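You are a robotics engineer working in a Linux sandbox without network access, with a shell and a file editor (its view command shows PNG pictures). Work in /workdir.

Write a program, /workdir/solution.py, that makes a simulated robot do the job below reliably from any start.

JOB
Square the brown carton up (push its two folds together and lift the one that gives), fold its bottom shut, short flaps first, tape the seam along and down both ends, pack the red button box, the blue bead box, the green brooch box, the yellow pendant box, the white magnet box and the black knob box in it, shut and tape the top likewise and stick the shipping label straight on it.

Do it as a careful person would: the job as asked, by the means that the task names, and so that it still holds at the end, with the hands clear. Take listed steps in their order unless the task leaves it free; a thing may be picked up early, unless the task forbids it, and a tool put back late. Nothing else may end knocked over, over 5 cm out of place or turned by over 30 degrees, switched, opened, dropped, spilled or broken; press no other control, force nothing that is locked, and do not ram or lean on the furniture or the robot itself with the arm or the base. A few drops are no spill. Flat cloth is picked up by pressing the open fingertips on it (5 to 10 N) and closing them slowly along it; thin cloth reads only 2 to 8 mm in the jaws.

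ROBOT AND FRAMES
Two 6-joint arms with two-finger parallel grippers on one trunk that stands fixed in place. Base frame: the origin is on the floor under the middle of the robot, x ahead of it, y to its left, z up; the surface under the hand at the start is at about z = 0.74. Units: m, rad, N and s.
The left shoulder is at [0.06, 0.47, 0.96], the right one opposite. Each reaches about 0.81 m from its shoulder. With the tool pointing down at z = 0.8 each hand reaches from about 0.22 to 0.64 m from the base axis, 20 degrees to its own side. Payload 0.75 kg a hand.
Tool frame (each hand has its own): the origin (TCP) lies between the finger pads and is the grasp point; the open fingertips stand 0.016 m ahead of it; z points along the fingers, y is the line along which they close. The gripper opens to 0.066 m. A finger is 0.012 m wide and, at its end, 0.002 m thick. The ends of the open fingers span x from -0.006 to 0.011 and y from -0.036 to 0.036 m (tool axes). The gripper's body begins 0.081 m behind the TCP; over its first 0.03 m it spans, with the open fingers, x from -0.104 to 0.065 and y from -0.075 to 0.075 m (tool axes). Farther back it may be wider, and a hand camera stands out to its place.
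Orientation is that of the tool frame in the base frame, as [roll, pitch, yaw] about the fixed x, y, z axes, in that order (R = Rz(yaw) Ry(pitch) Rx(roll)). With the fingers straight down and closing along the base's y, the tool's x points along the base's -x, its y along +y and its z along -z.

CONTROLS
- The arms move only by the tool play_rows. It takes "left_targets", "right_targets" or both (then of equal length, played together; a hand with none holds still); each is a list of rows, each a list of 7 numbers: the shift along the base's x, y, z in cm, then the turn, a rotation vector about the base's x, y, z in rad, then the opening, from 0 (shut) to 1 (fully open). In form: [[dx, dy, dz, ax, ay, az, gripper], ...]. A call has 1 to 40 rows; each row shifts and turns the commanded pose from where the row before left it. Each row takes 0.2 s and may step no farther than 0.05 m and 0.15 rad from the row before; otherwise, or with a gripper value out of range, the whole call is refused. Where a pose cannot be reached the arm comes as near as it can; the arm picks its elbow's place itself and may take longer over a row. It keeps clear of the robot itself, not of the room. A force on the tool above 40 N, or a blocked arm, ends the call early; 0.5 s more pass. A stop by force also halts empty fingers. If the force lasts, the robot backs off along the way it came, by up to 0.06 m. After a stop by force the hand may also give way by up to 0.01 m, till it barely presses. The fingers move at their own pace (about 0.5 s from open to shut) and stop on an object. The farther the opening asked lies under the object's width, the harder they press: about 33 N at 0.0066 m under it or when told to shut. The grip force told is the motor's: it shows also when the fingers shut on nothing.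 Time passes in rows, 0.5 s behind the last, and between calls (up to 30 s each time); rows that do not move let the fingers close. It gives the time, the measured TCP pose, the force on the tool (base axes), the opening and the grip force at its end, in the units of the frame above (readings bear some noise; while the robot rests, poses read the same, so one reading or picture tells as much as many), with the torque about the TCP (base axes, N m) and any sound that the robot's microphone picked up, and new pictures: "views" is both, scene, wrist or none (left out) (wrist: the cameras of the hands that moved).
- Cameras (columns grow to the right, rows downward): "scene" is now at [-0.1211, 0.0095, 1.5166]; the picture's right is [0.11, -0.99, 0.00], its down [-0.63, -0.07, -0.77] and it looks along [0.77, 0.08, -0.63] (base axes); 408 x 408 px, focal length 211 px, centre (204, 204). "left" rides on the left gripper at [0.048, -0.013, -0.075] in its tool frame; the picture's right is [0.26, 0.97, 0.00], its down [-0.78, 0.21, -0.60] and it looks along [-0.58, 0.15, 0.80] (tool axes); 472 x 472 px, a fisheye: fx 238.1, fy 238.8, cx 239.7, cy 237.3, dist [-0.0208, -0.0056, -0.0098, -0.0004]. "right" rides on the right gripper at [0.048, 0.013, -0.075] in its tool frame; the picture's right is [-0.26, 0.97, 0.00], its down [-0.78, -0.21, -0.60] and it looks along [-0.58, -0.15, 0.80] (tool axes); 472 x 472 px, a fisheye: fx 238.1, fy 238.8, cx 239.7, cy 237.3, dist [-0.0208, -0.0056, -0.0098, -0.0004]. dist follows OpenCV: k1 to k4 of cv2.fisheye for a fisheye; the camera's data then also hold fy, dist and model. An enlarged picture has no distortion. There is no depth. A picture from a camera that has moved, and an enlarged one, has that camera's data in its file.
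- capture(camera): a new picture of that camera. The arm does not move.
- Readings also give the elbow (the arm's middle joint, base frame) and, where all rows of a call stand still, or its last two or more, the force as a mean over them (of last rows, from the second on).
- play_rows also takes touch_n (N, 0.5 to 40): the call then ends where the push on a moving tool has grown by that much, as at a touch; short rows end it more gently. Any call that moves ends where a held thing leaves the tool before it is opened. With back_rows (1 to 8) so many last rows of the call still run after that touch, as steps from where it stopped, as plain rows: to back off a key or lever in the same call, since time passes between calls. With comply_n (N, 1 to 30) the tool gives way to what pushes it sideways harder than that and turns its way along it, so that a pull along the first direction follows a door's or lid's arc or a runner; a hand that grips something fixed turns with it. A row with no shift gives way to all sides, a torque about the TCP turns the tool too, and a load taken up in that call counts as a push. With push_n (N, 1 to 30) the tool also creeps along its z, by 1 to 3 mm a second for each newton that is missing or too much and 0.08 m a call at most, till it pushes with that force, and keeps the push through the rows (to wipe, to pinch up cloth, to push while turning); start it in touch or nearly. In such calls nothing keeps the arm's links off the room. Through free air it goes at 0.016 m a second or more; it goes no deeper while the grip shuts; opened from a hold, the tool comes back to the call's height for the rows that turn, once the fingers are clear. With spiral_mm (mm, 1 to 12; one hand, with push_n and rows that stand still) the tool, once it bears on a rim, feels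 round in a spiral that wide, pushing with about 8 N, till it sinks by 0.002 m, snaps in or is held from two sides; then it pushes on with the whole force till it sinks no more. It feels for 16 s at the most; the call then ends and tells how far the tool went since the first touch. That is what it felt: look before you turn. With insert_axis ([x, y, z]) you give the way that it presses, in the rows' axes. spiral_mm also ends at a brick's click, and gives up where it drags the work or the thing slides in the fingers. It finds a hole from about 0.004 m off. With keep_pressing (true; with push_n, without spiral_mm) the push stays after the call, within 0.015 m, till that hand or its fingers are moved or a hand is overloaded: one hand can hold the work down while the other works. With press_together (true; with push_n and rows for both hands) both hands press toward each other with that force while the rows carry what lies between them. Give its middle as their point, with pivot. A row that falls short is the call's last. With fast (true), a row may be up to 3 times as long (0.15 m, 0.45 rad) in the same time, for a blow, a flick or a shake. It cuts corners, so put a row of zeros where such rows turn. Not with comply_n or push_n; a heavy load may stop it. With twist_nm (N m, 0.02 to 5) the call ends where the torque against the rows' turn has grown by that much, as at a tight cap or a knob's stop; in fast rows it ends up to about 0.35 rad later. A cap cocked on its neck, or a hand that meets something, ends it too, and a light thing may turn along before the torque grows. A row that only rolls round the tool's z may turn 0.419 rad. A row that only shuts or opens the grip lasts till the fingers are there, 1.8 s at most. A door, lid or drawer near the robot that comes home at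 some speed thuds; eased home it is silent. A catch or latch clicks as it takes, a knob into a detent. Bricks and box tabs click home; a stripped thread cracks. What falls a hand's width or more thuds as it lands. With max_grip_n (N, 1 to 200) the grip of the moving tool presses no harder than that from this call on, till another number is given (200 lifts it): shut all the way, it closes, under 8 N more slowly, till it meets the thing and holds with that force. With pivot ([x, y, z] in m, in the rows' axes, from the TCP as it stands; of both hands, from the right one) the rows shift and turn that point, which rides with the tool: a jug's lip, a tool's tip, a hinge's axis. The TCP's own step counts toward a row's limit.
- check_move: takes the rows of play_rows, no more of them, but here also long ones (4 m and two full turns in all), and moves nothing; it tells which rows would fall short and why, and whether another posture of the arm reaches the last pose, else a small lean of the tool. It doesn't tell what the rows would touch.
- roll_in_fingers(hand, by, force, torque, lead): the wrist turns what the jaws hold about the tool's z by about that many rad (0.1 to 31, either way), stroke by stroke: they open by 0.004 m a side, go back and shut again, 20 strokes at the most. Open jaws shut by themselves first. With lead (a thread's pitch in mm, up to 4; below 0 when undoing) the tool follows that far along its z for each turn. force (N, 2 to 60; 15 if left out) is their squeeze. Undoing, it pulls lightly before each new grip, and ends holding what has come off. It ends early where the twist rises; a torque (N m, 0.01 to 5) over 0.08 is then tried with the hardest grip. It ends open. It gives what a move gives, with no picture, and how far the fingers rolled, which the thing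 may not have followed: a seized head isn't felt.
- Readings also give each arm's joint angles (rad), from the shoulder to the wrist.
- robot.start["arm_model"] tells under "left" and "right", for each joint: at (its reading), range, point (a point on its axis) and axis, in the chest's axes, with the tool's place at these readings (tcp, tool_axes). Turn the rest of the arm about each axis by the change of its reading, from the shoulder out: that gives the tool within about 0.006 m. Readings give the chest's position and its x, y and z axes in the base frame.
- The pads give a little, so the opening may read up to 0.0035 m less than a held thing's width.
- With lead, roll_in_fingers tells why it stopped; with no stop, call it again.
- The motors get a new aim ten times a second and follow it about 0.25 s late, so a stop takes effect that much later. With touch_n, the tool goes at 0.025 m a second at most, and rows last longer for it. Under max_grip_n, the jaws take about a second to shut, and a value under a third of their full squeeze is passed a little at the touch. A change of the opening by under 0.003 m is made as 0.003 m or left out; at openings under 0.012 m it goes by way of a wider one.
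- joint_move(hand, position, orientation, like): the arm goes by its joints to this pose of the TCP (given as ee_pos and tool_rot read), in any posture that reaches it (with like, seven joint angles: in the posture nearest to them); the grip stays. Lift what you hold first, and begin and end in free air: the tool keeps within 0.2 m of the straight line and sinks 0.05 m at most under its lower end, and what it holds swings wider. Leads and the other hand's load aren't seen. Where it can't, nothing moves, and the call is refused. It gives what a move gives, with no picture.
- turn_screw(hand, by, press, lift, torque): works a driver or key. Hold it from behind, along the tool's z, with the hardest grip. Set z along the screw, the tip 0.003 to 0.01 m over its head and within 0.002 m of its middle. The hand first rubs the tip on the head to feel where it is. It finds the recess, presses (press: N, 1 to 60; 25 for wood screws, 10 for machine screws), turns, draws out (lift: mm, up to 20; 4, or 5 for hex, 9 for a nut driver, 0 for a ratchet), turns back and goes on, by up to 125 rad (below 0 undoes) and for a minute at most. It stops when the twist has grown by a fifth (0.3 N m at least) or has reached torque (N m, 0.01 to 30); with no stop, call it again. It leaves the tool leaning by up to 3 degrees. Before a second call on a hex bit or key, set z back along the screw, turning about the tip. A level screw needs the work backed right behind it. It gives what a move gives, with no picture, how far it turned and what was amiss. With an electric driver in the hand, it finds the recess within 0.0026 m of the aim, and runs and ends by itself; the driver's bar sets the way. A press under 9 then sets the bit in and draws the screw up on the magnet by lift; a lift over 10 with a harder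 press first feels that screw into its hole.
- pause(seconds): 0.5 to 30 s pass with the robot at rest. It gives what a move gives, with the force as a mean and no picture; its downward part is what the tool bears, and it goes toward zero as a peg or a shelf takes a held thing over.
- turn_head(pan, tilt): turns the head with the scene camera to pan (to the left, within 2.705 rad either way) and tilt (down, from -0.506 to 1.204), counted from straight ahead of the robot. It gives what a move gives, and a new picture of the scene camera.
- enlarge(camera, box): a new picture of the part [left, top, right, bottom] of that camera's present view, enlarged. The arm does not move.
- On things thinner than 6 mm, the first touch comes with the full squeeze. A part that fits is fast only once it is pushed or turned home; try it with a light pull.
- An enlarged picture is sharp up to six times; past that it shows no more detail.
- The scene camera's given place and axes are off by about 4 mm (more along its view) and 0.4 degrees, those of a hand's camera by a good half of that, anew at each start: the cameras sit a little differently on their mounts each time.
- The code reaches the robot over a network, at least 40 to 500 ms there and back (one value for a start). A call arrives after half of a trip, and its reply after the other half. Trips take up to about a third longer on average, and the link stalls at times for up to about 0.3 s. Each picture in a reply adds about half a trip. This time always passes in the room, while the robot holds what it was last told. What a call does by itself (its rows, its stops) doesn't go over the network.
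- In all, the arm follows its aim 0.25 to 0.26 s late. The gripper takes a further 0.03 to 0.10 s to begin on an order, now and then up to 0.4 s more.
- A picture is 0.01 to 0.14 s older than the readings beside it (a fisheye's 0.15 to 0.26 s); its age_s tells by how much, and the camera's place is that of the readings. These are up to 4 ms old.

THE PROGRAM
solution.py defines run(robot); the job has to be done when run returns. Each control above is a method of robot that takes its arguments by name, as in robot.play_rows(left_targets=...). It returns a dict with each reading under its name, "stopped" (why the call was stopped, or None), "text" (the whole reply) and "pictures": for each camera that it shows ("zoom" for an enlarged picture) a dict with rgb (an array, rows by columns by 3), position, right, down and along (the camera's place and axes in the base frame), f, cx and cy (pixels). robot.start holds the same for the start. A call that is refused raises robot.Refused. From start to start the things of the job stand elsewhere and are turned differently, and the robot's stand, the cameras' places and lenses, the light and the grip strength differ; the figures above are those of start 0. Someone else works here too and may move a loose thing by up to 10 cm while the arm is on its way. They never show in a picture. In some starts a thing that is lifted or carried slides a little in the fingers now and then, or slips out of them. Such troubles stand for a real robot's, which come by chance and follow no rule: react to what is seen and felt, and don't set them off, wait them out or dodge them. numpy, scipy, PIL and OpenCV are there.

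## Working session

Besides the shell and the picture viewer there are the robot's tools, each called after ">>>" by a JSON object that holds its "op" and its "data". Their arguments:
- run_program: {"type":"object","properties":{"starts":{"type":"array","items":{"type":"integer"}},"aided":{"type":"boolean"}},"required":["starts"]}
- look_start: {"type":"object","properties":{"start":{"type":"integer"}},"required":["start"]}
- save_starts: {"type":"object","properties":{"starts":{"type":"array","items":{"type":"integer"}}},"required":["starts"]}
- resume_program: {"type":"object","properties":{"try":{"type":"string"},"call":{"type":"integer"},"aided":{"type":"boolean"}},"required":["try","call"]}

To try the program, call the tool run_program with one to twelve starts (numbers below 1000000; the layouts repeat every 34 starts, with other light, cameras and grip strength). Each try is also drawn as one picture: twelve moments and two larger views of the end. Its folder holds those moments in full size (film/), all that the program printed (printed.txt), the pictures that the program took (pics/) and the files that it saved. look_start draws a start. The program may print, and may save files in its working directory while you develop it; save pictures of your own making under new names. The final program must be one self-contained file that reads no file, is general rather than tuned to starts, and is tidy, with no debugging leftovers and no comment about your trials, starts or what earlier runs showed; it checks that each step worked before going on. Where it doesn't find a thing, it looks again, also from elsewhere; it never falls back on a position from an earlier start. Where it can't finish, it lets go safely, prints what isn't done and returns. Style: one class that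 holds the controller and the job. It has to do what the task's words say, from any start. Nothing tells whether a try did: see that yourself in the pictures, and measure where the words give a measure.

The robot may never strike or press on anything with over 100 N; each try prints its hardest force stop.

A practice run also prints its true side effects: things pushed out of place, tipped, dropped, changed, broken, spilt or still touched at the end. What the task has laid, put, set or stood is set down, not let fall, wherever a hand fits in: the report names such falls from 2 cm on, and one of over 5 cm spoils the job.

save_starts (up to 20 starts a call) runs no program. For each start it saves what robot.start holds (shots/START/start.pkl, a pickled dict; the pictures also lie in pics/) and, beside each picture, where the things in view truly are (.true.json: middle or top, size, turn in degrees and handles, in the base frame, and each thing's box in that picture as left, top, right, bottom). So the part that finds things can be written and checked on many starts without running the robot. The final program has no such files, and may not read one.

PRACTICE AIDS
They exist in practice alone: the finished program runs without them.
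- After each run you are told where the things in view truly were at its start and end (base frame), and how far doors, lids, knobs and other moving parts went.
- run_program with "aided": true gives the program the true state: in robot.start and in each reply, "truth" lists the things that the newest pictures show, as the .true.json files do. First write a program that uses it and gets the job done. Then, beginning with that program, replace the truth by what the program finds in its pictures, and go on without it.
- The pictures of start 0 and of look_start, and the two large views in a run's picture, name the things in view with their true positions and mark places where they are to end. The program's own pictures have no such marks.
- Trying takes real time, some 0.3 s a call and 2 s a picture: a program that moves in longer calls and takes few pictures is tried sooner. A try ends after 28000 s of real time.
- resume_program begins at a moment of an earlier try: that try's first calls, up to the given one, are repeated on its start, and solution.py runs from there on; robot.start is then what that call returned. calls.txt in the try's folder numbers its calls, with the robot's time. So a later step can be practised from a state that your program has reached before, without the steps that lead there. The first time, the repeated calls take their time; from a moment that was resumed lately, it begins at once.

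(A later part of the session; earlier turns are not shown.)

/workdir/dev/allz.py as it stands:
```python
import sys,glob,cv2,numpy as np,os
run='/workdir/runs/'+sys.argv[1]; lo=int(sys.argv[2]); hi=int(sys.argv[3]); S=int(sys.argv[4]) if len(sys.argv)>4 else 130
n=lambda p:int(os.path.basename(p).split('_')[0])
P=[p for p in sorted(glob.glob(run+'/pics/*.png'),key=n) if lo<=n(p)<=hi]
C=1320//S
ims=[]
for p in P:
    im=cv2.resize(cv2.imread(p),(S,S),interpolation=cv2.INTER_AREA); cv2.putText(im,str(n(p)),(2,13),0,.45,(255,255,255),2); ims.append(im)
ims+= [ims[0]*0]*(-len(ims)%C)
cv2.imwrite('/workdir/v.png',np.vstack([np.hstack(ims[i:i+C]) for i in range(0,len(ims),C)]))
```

View /workdir/v.png

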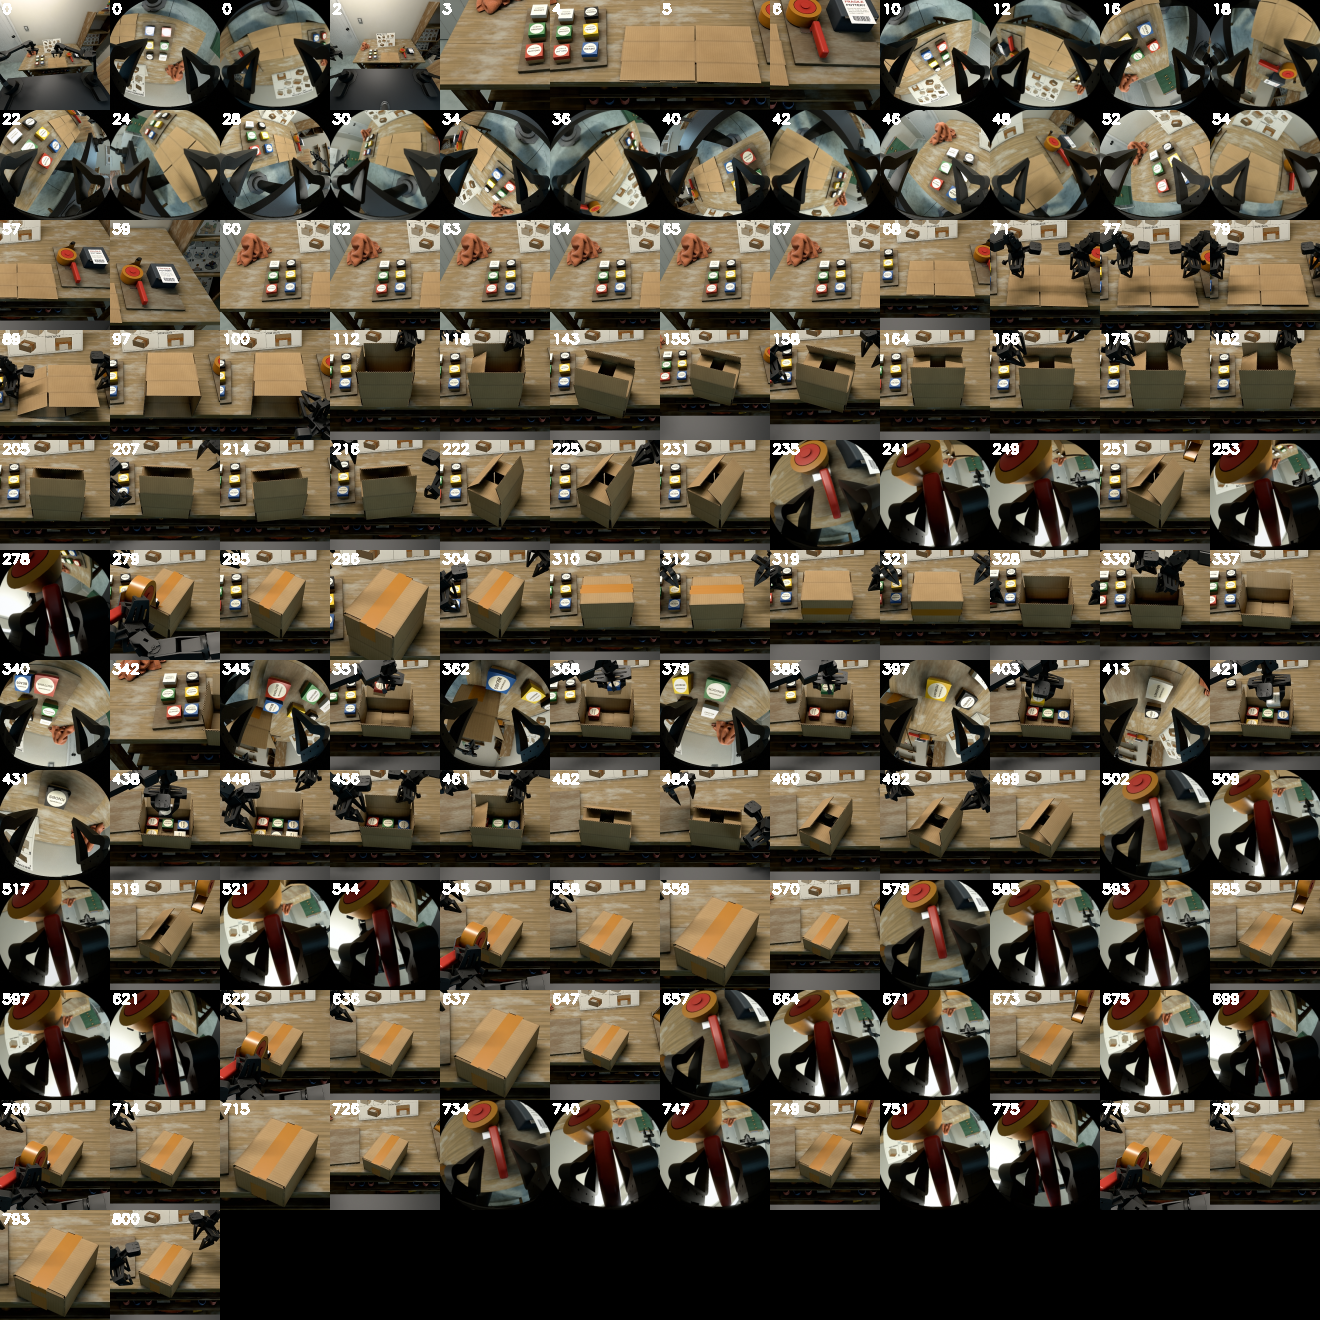

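```bash
cd /workdir && wc -l src/*.py && grep -n "def " src/f_job.py src/e_look.py
```

```text
   321 src/a_base.py
   155 src/b_calib.py
   324 src/c_vision.py
   256 src/d_ctl.py
   136 src/e_look.py
   909 src/f_job.py
     4 src/z_tail.py
  2105 total
src/f_job.py:3:    def slide_flat(self, goal):
src/f_job.py:5:        def fingers(t, height):
src/f_job.py:17:    def on_folds(self, theta, squeeze, start, goal, lift=0.0, slid=0.0):
src/f_job.py:34:    def crack_open(self, goal, aim_off):
src/f_job.py:36:        def fingers(squeeze, lift=0.0):
src/f_job.py:59:    def overbend(self, start, goal):
src/f_job.py:70:    def plan_spots(self):
src/f_job.py:82:    def square_up(self):
src/f_job.py:101:    def stand_up(self):
src/f_job.py:103:        def flap_grip(back=0.0, lift=0.0):
src/f_job.py:118:        def raised(t, lift):
src/f_job.py:134:    def holds_card(self, hand):
src/f_job.py:137:    def pinch_card(self, hand):
src/f_job.py:142:    def on_flap(self, flap, angle, radius, off, aside=0.0):
src/f_job.py:151:    def crease_left_flap(self):
src/f_job.py:161:        def fingers(angle, radius, off=0.0):
src/f_job.py:174:    def short_flaps_held(self):
src/f_job.py:179:    def fold_flaps(self):
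src/f_job.py:201:        def near(angle):
src/f_job.py:205:        def right(angle, radius, off=0.0, aside=-0.025):
src/f_job.py:208:        def far(angle, radius, off=0.0):
src/f_job.py:233:    def carton_at(self, spot, phi, leeway):
src/f_job.py:236:    def shift_carton(self, spot, phi, leeway=1):
src/f_job.py:240:        def fingers(t, off, lift=0.0):
src/f_job.py:253:        def within_reach(t):
src/f_job.py:278:    def shut_end(self):
src/f_job.py:282:        def fingers(angle, radius, off=0.0):
src/f_job.py:306:    def holding_gun(self, origin, axes):
src/f_job.py:311:    def gun_as_gripped(self):
src/f_job.py:317:    def gun_handle(self, back=0.0):
src/f_job.py:324:    def room_at_handle(self):
src/f_job.py:328:    def slide_gun(self, goal):
src/f_job.py:330:        def fingers(behind, tool, t, back=0.0, opening=0.6):
src/f_job.py:335:        def fitness(option):
src/f_job.py:350:    def put_gun_away(self, leeway=1):
src/f_job.py:356:    def fetch_gun(self):
src/f_job.py:374:    def grip_gun(self, position, tool, opening):
src/f_job.py:383:    def plan_regrip(self):
src/f_job.py:385:        def waypoint(gun, grip):
src/f_job.py:388:        def fits(gun, grip):
src/f_job.py:403:    def recover_gun(self, leeway):
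src/f_job.py:430:    def settle_gun(self):
src/f_job.py:435:        def finger(off):
src/f_job.py:450:    def gun_swing(self):
src/f_job.py:455:    def note_held_gun(self, held):
src/f_job.py:459:    def return_gun(self):
src/f_job.py:460:        def home(lift):
src/f_job.py:470:    def roller_at(self, along, height, tilt, aside=0.0, twist=0.0):
src/f_job.py:480:    def roll(self, *places):
src/f_job.py:483:    def press_on_wall(self, along, height, tilt, twist, give):
src/f_job.py:495:    def on_top(self, along, aside, height):
src/f_job.py:499:    def hold_top(self, along, aside, heading, lean, opening=1):
src/f_job.py:505:    def let_go_of_top(self):
src/f_job.py:509:    def lay_tape(self):
src/f_job.py:560:    def roll_over(self, spot, depth, height, overhang, hold_at, **outcome):
src/f_job.py:565:        def fingers(angle, off, lift=0.0):
src/f_job.py:586:    def lay_on_side(self):
src/f_job.py:592:    def set_upright(self):
src/f_job.py:599:    def spread_flaps(self):
src/f_job.py:601:        def fingers(angle, radius, off=0.0):
src/f_job.py:616:    def way_to_box(self, box, heading):
src/f_job.py:633:    def pick_box(self, box, heading):
src/f_job.py:634:        def way():
src/f_job.py:652:    def check_held(self, box):
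src/f_job.py:656:    def let_go_of_box(self):
src/f_job.py:660:    def put_box_back(self):
src/f_job.py:668:    def in_carton(self, box):
src/f_job.py:673:    def note_packed(self, box):
src/f_job.py:677:    def filling(self, slot):
src/f_job.py:683:    def retake_box(self, box, heading):
src/f_job.py:696:    def fetch_box(self, heading):
src/f_job.py:707:    def stow_box(self, column, row):
src/f_job.py:709:        def slot(rise, high=False):
src/f_job.py:730:    def pack_box(self):
src/f_job.py:743:    def straighten_flaps(self):
src/f_job.py:745:        def fingers(spread, height, opening):
src/f_job.py:764:    def at_label_corner(centre, phi, back=0.0, opening=0.0):
src/f_job.py:768:    def fetch_label(self):
src/f_job.py:770:        def corner(out, up, *more):
src/f_job.py:785:    def lay_label(self):
src/f_job.py:789:        def over_carton(along, height, turn=0.0):
src/f_job.py:810:    def dabbing(self, point, height):
src/f_job.py:813:    def label_on_top(self):
src/f_job.py:822:    def dab_label(self):
src/f_job.py:835:    def way_out(self, hand):
src/f_job.py:842:    def free_hands(self):
src/f_job.py:859:    def note_loss(self, hand):
src/f_job.py:867:    def attempt(self, action, tries=7):
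src/f_job.py:880:    def steps(self):
src/f_job.py:893:    def put_things_back(self):
src/f_job.py:899:    def do_job(self):
src/e_look.py:2:    def scene_look(self, point, radius):
src/e_look.py:7:    def hand_look(self, hand):
src/e_look.py:10:    def looks_for(self, thing, hand, slack, close):
src/e_look.py:23:    def find(self, thing, hand, slack=0.13, close=False):
src/e_look.py:32:    def find_fallen(self, thing, hand):
src/e_look.py:55:    def approach(self, thing, hand, waypoint):
src/e_look.py:66:    def find_carton(self, slack=0.02, theta_slack=0, flap_slack=0, **expected):
src/e_look.py:76:    def accept_carton(self, fits):
src/e_look.py:82:    def seek_carton(self, *guesses):
src/e_look.py:97:    def approach_carton(self, waypoints):
src/e_look.py:107:    def find_held_gun(self):
src/e_look.py:114:    def survey(self):
src/e_look.py:116:        def sought(name, hand, *place):
src/e_look.py:127:    def tape_is_on(self):
```

```bash
cd /workdir && python3 dev/mo.py 111_start258 430 3 296 559 637 715 793 545; sed -n 120,136p src/e_look.py; sed -n 468,558p src/f_job.py
```

```text
        x, y, _ = self.gun.centre
        leaflet = block((x + 0.23, y, TABLE), (x + 0.4, y + 0.65, 1.0))
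        self.room = ROOM + [leaflet]
        self.label = sought(LABEL, RIGHT, x, y - 0.15, FEEDER)
        self.boxes = [sought(name, LEFT, x - 0.02, y + 0.66, BOARD + BOX_HALF[2]) for name in BOXES]
        self.seek_carton(SimpleNamespace(stance=LYING, centre=vec(0.44, y + 0.3, 0), phi=90, theta=FLAT, flaps=[0] * 4))

    def tape_is_on(self):
        """Whether the seam and the near end show the tape's colour, which has less blue than the card's."""
        path = ([(along, 0) for along in np.linspace(-0.095, 0.105, 30)]
                + [(0.109, height) for height in np.linspace(-0.004, -0.026, 8)])
        points = [[self.on_top(along, aside, height) for aside in (-0.055, 0.055, -0.006, 0, 0.006)]
                  for along, height in path]
        colours = colours_at(self.scene_view(self.on_top(0, 0, -0.02), 0.16), np.array(points))
        blue = colours[..., 2] / colours[..., 0]
        return (blue[:, 2:].mean(1) > 0.82 * blue[:, :2].mean(1)).sum() <= 2

        self.move(right=(self.arms[RIGHT].position + 0.06 * UP, None, None))

    def roller_at(self, along, height, tilt, aside=0.0, twist=0.0):
        """Waypoint that puts the gun's roller over the seam, with the nose down and tilted back.

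        A twist tilts the hand farther than the gun, which presses the roller on."""
        u, v = level_axes(self.carton.phi)
        nose = -cos(tilt) * UP - sin(tilt) * u
        axes = np.c_[nose, np.cross(-v, nose), -v]
        position, tool, _ = self.holding_gun(self.on_top(along, aside, height) - axes @ GUN_ROLLER, axes)
        return position, turned(-np.radians(twist) * v) @ tool, 0

    def roll(self, *places):
        self.push(right=[self.roller_at(*place) for place in places], step=0.006, turn=0.06)

    def press_on_wall(self, along, height, tilt, twist, give):
        """Twist the roller onto an end wall till the arm gives by so much; returns the twist that this takes."""
        arm, roller = self.arms[RIGHT], self.held_gun.origin + self.held_gun.axes @ GUN_ROLLER
        for _ in range(3):
            self.roll((along, height, tilt, 0, twist))
            position, tool = self.pose(RIGHT)
            lack = give - abs((arm.position - position + (arm.axes - tool) @ roller) @ level_axes(self.carton.phi)[0])
            if lack < 0.001:
                break
            twist += np.sign(along) * min(4, 700 * lack)
        return twist

    def on_top(self, along, aside, height):
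        u, v = level_axes(self.carton.phi)
        return self.carton.centre + along * u + aside * v + (RIM[self.carton.stance] + 0.003 + height) * UP

    def hold_top(self, along, aside, heading, lean, opening=1):
        tool = aim(self.carton.phi + heading, lean)
        self.travel(left=tip(self.on_top(along, aside, 0.08), tool, opening))
        self.arrive(left=tip(self.on_top(along, aside, 0.06), tool, opening))
        self.push(left=tip(self.on_top(along, aside, -0.011), tool, opening), step=0.008)

    def let_go_of_top(self):
        self.move(left=[(self.arms[LEFT].position + 0.05 * UP, None, None),
                        tip(self.on_top(0.02, 0.15, 0.09), aim(self.carton.phi + 120, 35), 1)])

    def lay_tape(self):
        """Roll one strip up the far end, along the seam and down the near end, and tear it off.

        The left hand holds the carton down, always out of the gun's way. Tape is heard to rip
        off the roll as it is laid, and to snap where it is cut."""
        self.fetch_gun()
        self.settle_gun()
        self.approach_carton(lambda: (None, self.roller_at(-0.15, 0.03, -8, -0.07)))
        if not self.carton_at(self.spot, TAPING_HEADING, 2):
            raise RuntimeError('the carton has left its place')
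        self.find_held_gun()
        self.hold_top(0.07, 0, 180, 30)
        self.carton = changed(self.carton, flaps=[90] * 4)
        # The gun swings in from the wrist; stretched out any farther, the shoulder could not raise it again.
        self.move(right=[self.roller_at(-0.135, -0.02, -1, -0.01), self.roller_at(-0.135, -0.06, -1)], step=0.015)
        self.move(right=self.roller_at(-0.127, -0.049, -2.5), step=0.004)
        self.heard = ''
        twist = self.press_on_wall(-0.088, -0.045, -8, 0, 0.024)
        self.roll((-0.088, -0.032, -8, 0, twist))
        started, self.heard = 'rip' in self.heard, ''
        self.roll((-0.088, -0.004, -8, 0, twist), (-0.09, 0.022, -8))
        self.move(right=self.roller_at(-0.097, 0.018, -8))
        snug = self.width(RIGHT)
        self.roll((-0.097, -0.018, -10, -0.005), (-0.01, -0.018, -12, -0.005))
        # Pressed down, the gun twists and prises the jaws apart, and its roller runs ahead by as much.
        end = 0.093 - 9 * np.clip(self.width(RIGHT) - snug, 0, 0.003)
        self.let_go_of_top()
        self.hold_top(-0.055, 0.057, 102, 47, 0)
        self.roll((0.05, -0.018, -12, -0.005), (end, -0.018, -5, -0.005))
        self.move(right=[self.roller_at(end, 0.018, -5)] + [self.roller_at(0.105, 0.018, t) for t in (15, 35, 59)])
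        self.let_go_of_top()
        with suppress(RuntimeError):
            self.find_held_gun()
        self.find_carton()
        self.hold_top(-0.03, 0.01, 120, 35)
        self.arrive(right=[self.roller_at(0.128, 0.015, 59), self.roller_at(0.128, -0.024, 59)], step=0.008)
        twist = self.press_on_wall(0.109, -0.032, 57, 10, 0.016)
        self.roll((0.109, -0.04, 57, 0, twist))
        whole = 'snap' not in self.heard
        self.roll((0.109, -0.056, 57, 0, twist))
        self.move(right=[self.roller_at(*place) for place in (
            (0.116, -0.054, 57), (0.133, -0.048, 56, -0.03), (0.145, -0.035, 52, -0.09), (0.135, 0.04, 30, -0.13),
            (0.05, 0.1, 0, -0.15))], step=0.015)
        self.let_go_of_top()
        self.travel(right=self.gun_swing()[1])
        self.find_carton()
        if not (started and whole and self.tape_is_on()):
            raise RuntimeError('the tape does not cover the seam and both ends')

    # ------------------------------------------------------------ turning the carton over
```

View /workdir/v.png

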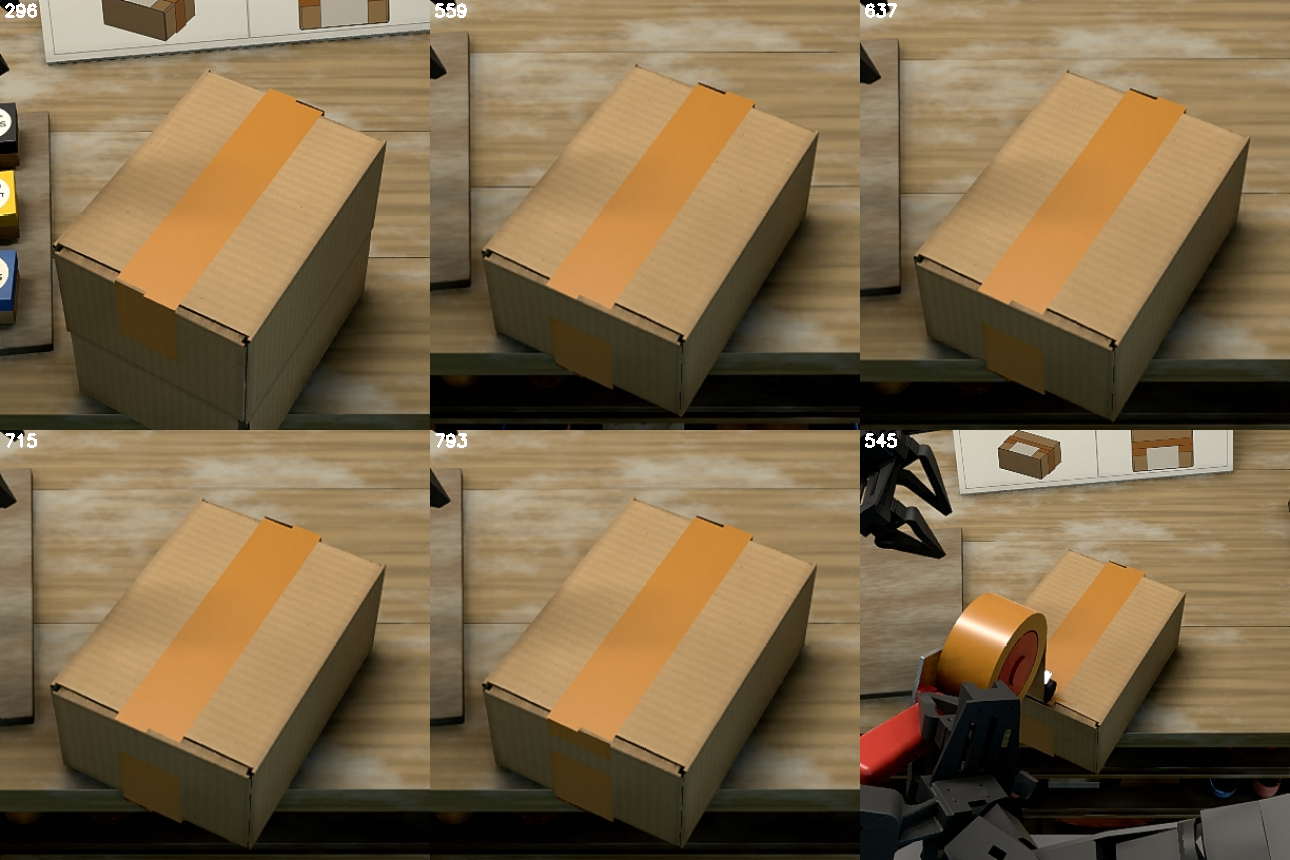

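```bash
cd /workdir && ls runs/111_start258/pics | grep png | sort -n | tail -25 | tr '\n' ' '; python3 dev/allz.py 111_start258 793 1100 260; sed -n 859,909p src/f_job.py
```

```text
675_right.png 699_right.png 700_zoom.png 714_zoom.png 715_zoom.png 726_zoom.png 734_right.png 740_right.png 747_right.png 749_zoom.png 751_right.png 775_right.png 776_zoom.png 792_zoom.png 793_zoom.png 800_zoom.png 806_zoom.png 808_zoom.png 816_zoom.png 819_zoom.png 822_zoom.png 834_zoom.png 835_zoom.png 844_zoom.png 845_zoom.png     def note_loss(self, hand):
        if hand == LEFT:
            self.held_box.lost_at = self.pose(hand)[0]
            self.held_box, self.arms[hand].load = None, []
        else:
            self.gun.lost_at = self.pose(hand)[0]
            self.note_held_gun(None)

    def attempt(self, action, tries=7):
        """Do an action; after a mishap free the hands, see how the carton stands now and try again."""
        for tries_left in reversed(range(tries)):
            before = self.carton
            try:
                return action()
            except RuntimeError:
                self.free_hands()
                if not tries_left:
                    raise
            if before:
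                self.seek_carton(self.carton, before)

    def steps(self):
        """Each part of the job with its actions."""
        taping = [self.lay_tape, self.put_gun_away]
        return [('find the things', [self.calibrate, self.survey]),
                ('square the carton up', [self.square_up]),
                ('fold the bottom shut', [self.stand_up, self.shut_end]),
                ('tape the bottom', taping),
                ('turn the carton over', [self.lay_on_side, self.set_upright, self.spread_flaps]),
                ('pack all the boxes', [self.pack_box] * len(BOXES)),
                ('fold the top shut', [self.shut_end]),
                ('tape the top', taping),
                ('stick the label on', [self.fetch_label, self.lay_label, self.dab_label])]

    def put_things_back(self):
        if self.held_gun:
            self.return_gun()
        if self.held_box:
            self.put_box_back()

    def do_job(self):
        steps = self.steps()
        try:
            while steps:
                for action in steps[0][1]:
                    self.attempt(action)
                del steps[0]
        except (RuntimeError, self.robot.Refused) as error:
            print(f'Stopped: {error}. Not done: {"; ".join(name for name, _ in steps)}.')
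            with suppress(RuntimeError, self.robot.Refused):
                self.attempt(self.put_things_back)
```

View /workdir/v.png

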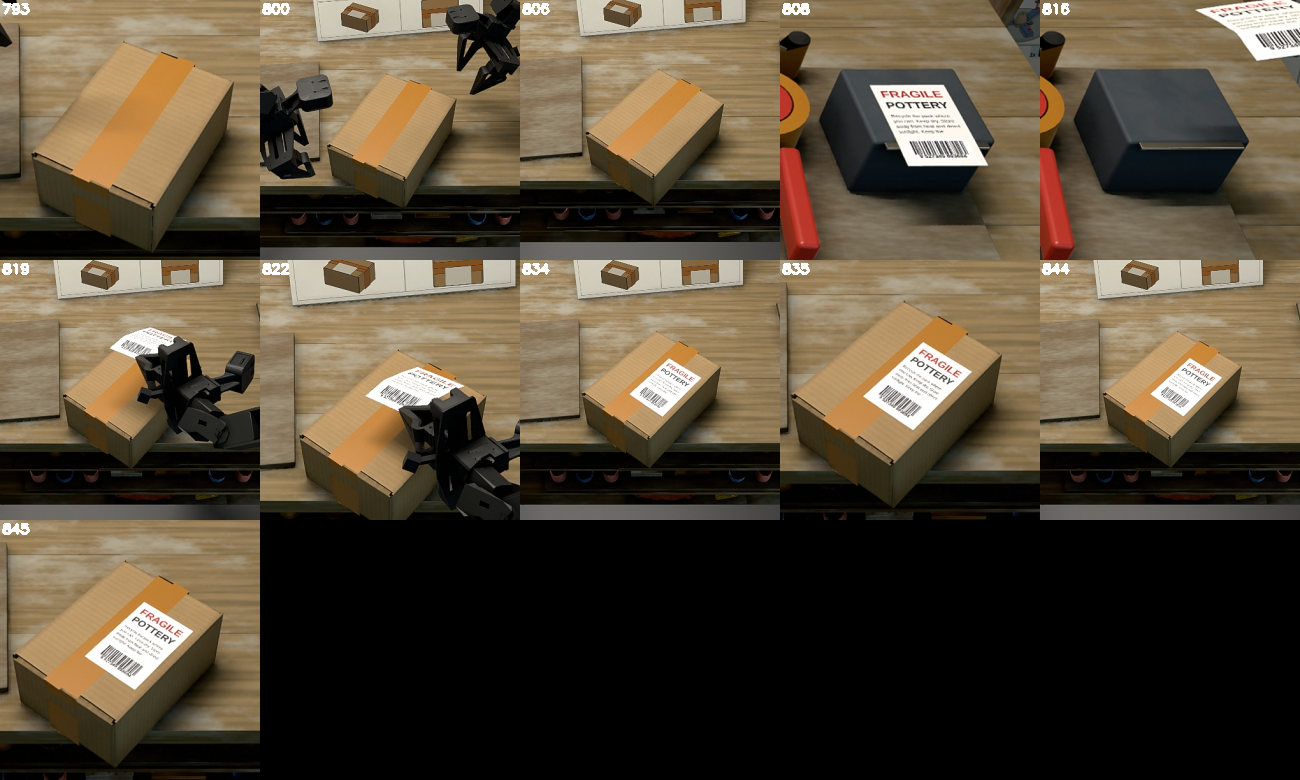

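```bash
cd /workdir && head -3 runs/111_start258/calls.txt; sed -n 480,530p runs/111_start258/calls.txt | cut -c1-160; ls dev; ls *.png *.md 2>/dev/null | head -30
```

```text
1 4.5 s play_rows
2 5.8 s turn_head
3 6.1 s enlarge
480 1016.9 s play_rows
481 1018.2 s play_rows
482 1019.5 s play_rows
483 1022.3 s play_rows
484 1023.3 s play_rows
485 1028.2 s play_rows
486 1032.3 s play_rows
487 1033.9 s play_rows
488 1034.8 s play_rows
489 1035.9 s play_rows
490 1038.6 s play_rows
491 1043.2 s play_rows
492 1047.7 s play_rows
493 1050.2 s play_rows
494 1051.5 s pause
495 1051.7 s capture
496 1056.2 s enlarge
497 1058.5 s play_rows
498 1059.5 s play_rows
499 1062.1 s play_rows
500 1064.6 s play_rows
501 1066.2 s play_rows
502 1067.3 s play_rows
503 1068.2 s play_rows
504 1069.4 s play_rows
505 1070.7 s play_rows
506 1078.6 s play_rows
507 1081.5 s play_rows
508 1083.9 s play_rows
509 1084.1 s enlarge
510 1084.8 s enlarge
511 1085.9 s play_rows
512 1087.2 s play_rows
513 1089.1 s play_rows
514 1090.0 s play_rows
515 1091.0 s play_rows
516 1093.1 s play_rows
517 1095.1 s play_rows
518 1096.8 s play_rows
519 1098.4 s play_rows
520 1098.6 s enlarge
521 1110.9 s play_rows
522 1112.0 s play_rows
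523 1113.1 s play_rows
524 1114.4 s play_rows
525 1115.7 s play_rows
526 1117.2 s play_rows
527 1118.7 s play_rows
528 1119.9 s pause
529 1120.1 s capture
530 1122.2 s play_rows
allz.py
body.py
cal.py
calib.py
dims.py
dv.py
e1.py
e10.py
e11.py
e12.py
e13.py
e14.py
e15.py
e16.py
e17.py
e18.py
e19.py
e2.py
e20.py
e21.py
e22.py
e23.py
e24.py
e25.py
e26.py
e27.py
e28.py
e29.py
e3.py
e30.py
e31.py
e32.py
e33.py
e34.py
e35.py
e4.py
e5.py
e6.py
e7.py
e8.py
e9.py
ev.py
ev2.py
fg.py
fg2.py
fg3.py
fg4.py
fg5.py
fg6.py
fin.py
fitcal.py
fold.py
fr.py
fr2.py
gv.py
k2.py
k3.py
k4.py
k5.py
kin.py
lb.py
lg.py
lib.py
mkposes.py
mo.py
mock.py
mock2.py
p1.py
p10.py
p11.py
p12.py
p13.py
p14.py
p15.py
p16.py
p17.py
p18.py
p19.py
p2.py
p20.py
p21.py
p22.py
p23.py
p24.py
p25.py
p26.py
p3.py
p4.py
p5.py
p6.py
p7.py
p8.py
p9.py
poses.py
q1.py
rect.py
selposes.py
sq.py
sub.py
t1.py
t10.py
t11.py
t12.py
t13.py
t2.py
t3.py
t4.py
t5.py
t6.py
t7.py
t8.py
t9.py
tcal.py
tcal2.py
tl.py
tp.py
tps.py
vis.py
wrap.py
x1.py
x10.npy
x14.npy
x16.npy
x2.npy
x2.py
x3.py
x4.npy
x4.py
x5.py
x6.py
x7.py
x8.py
x9.py
v.png
v1.png
```

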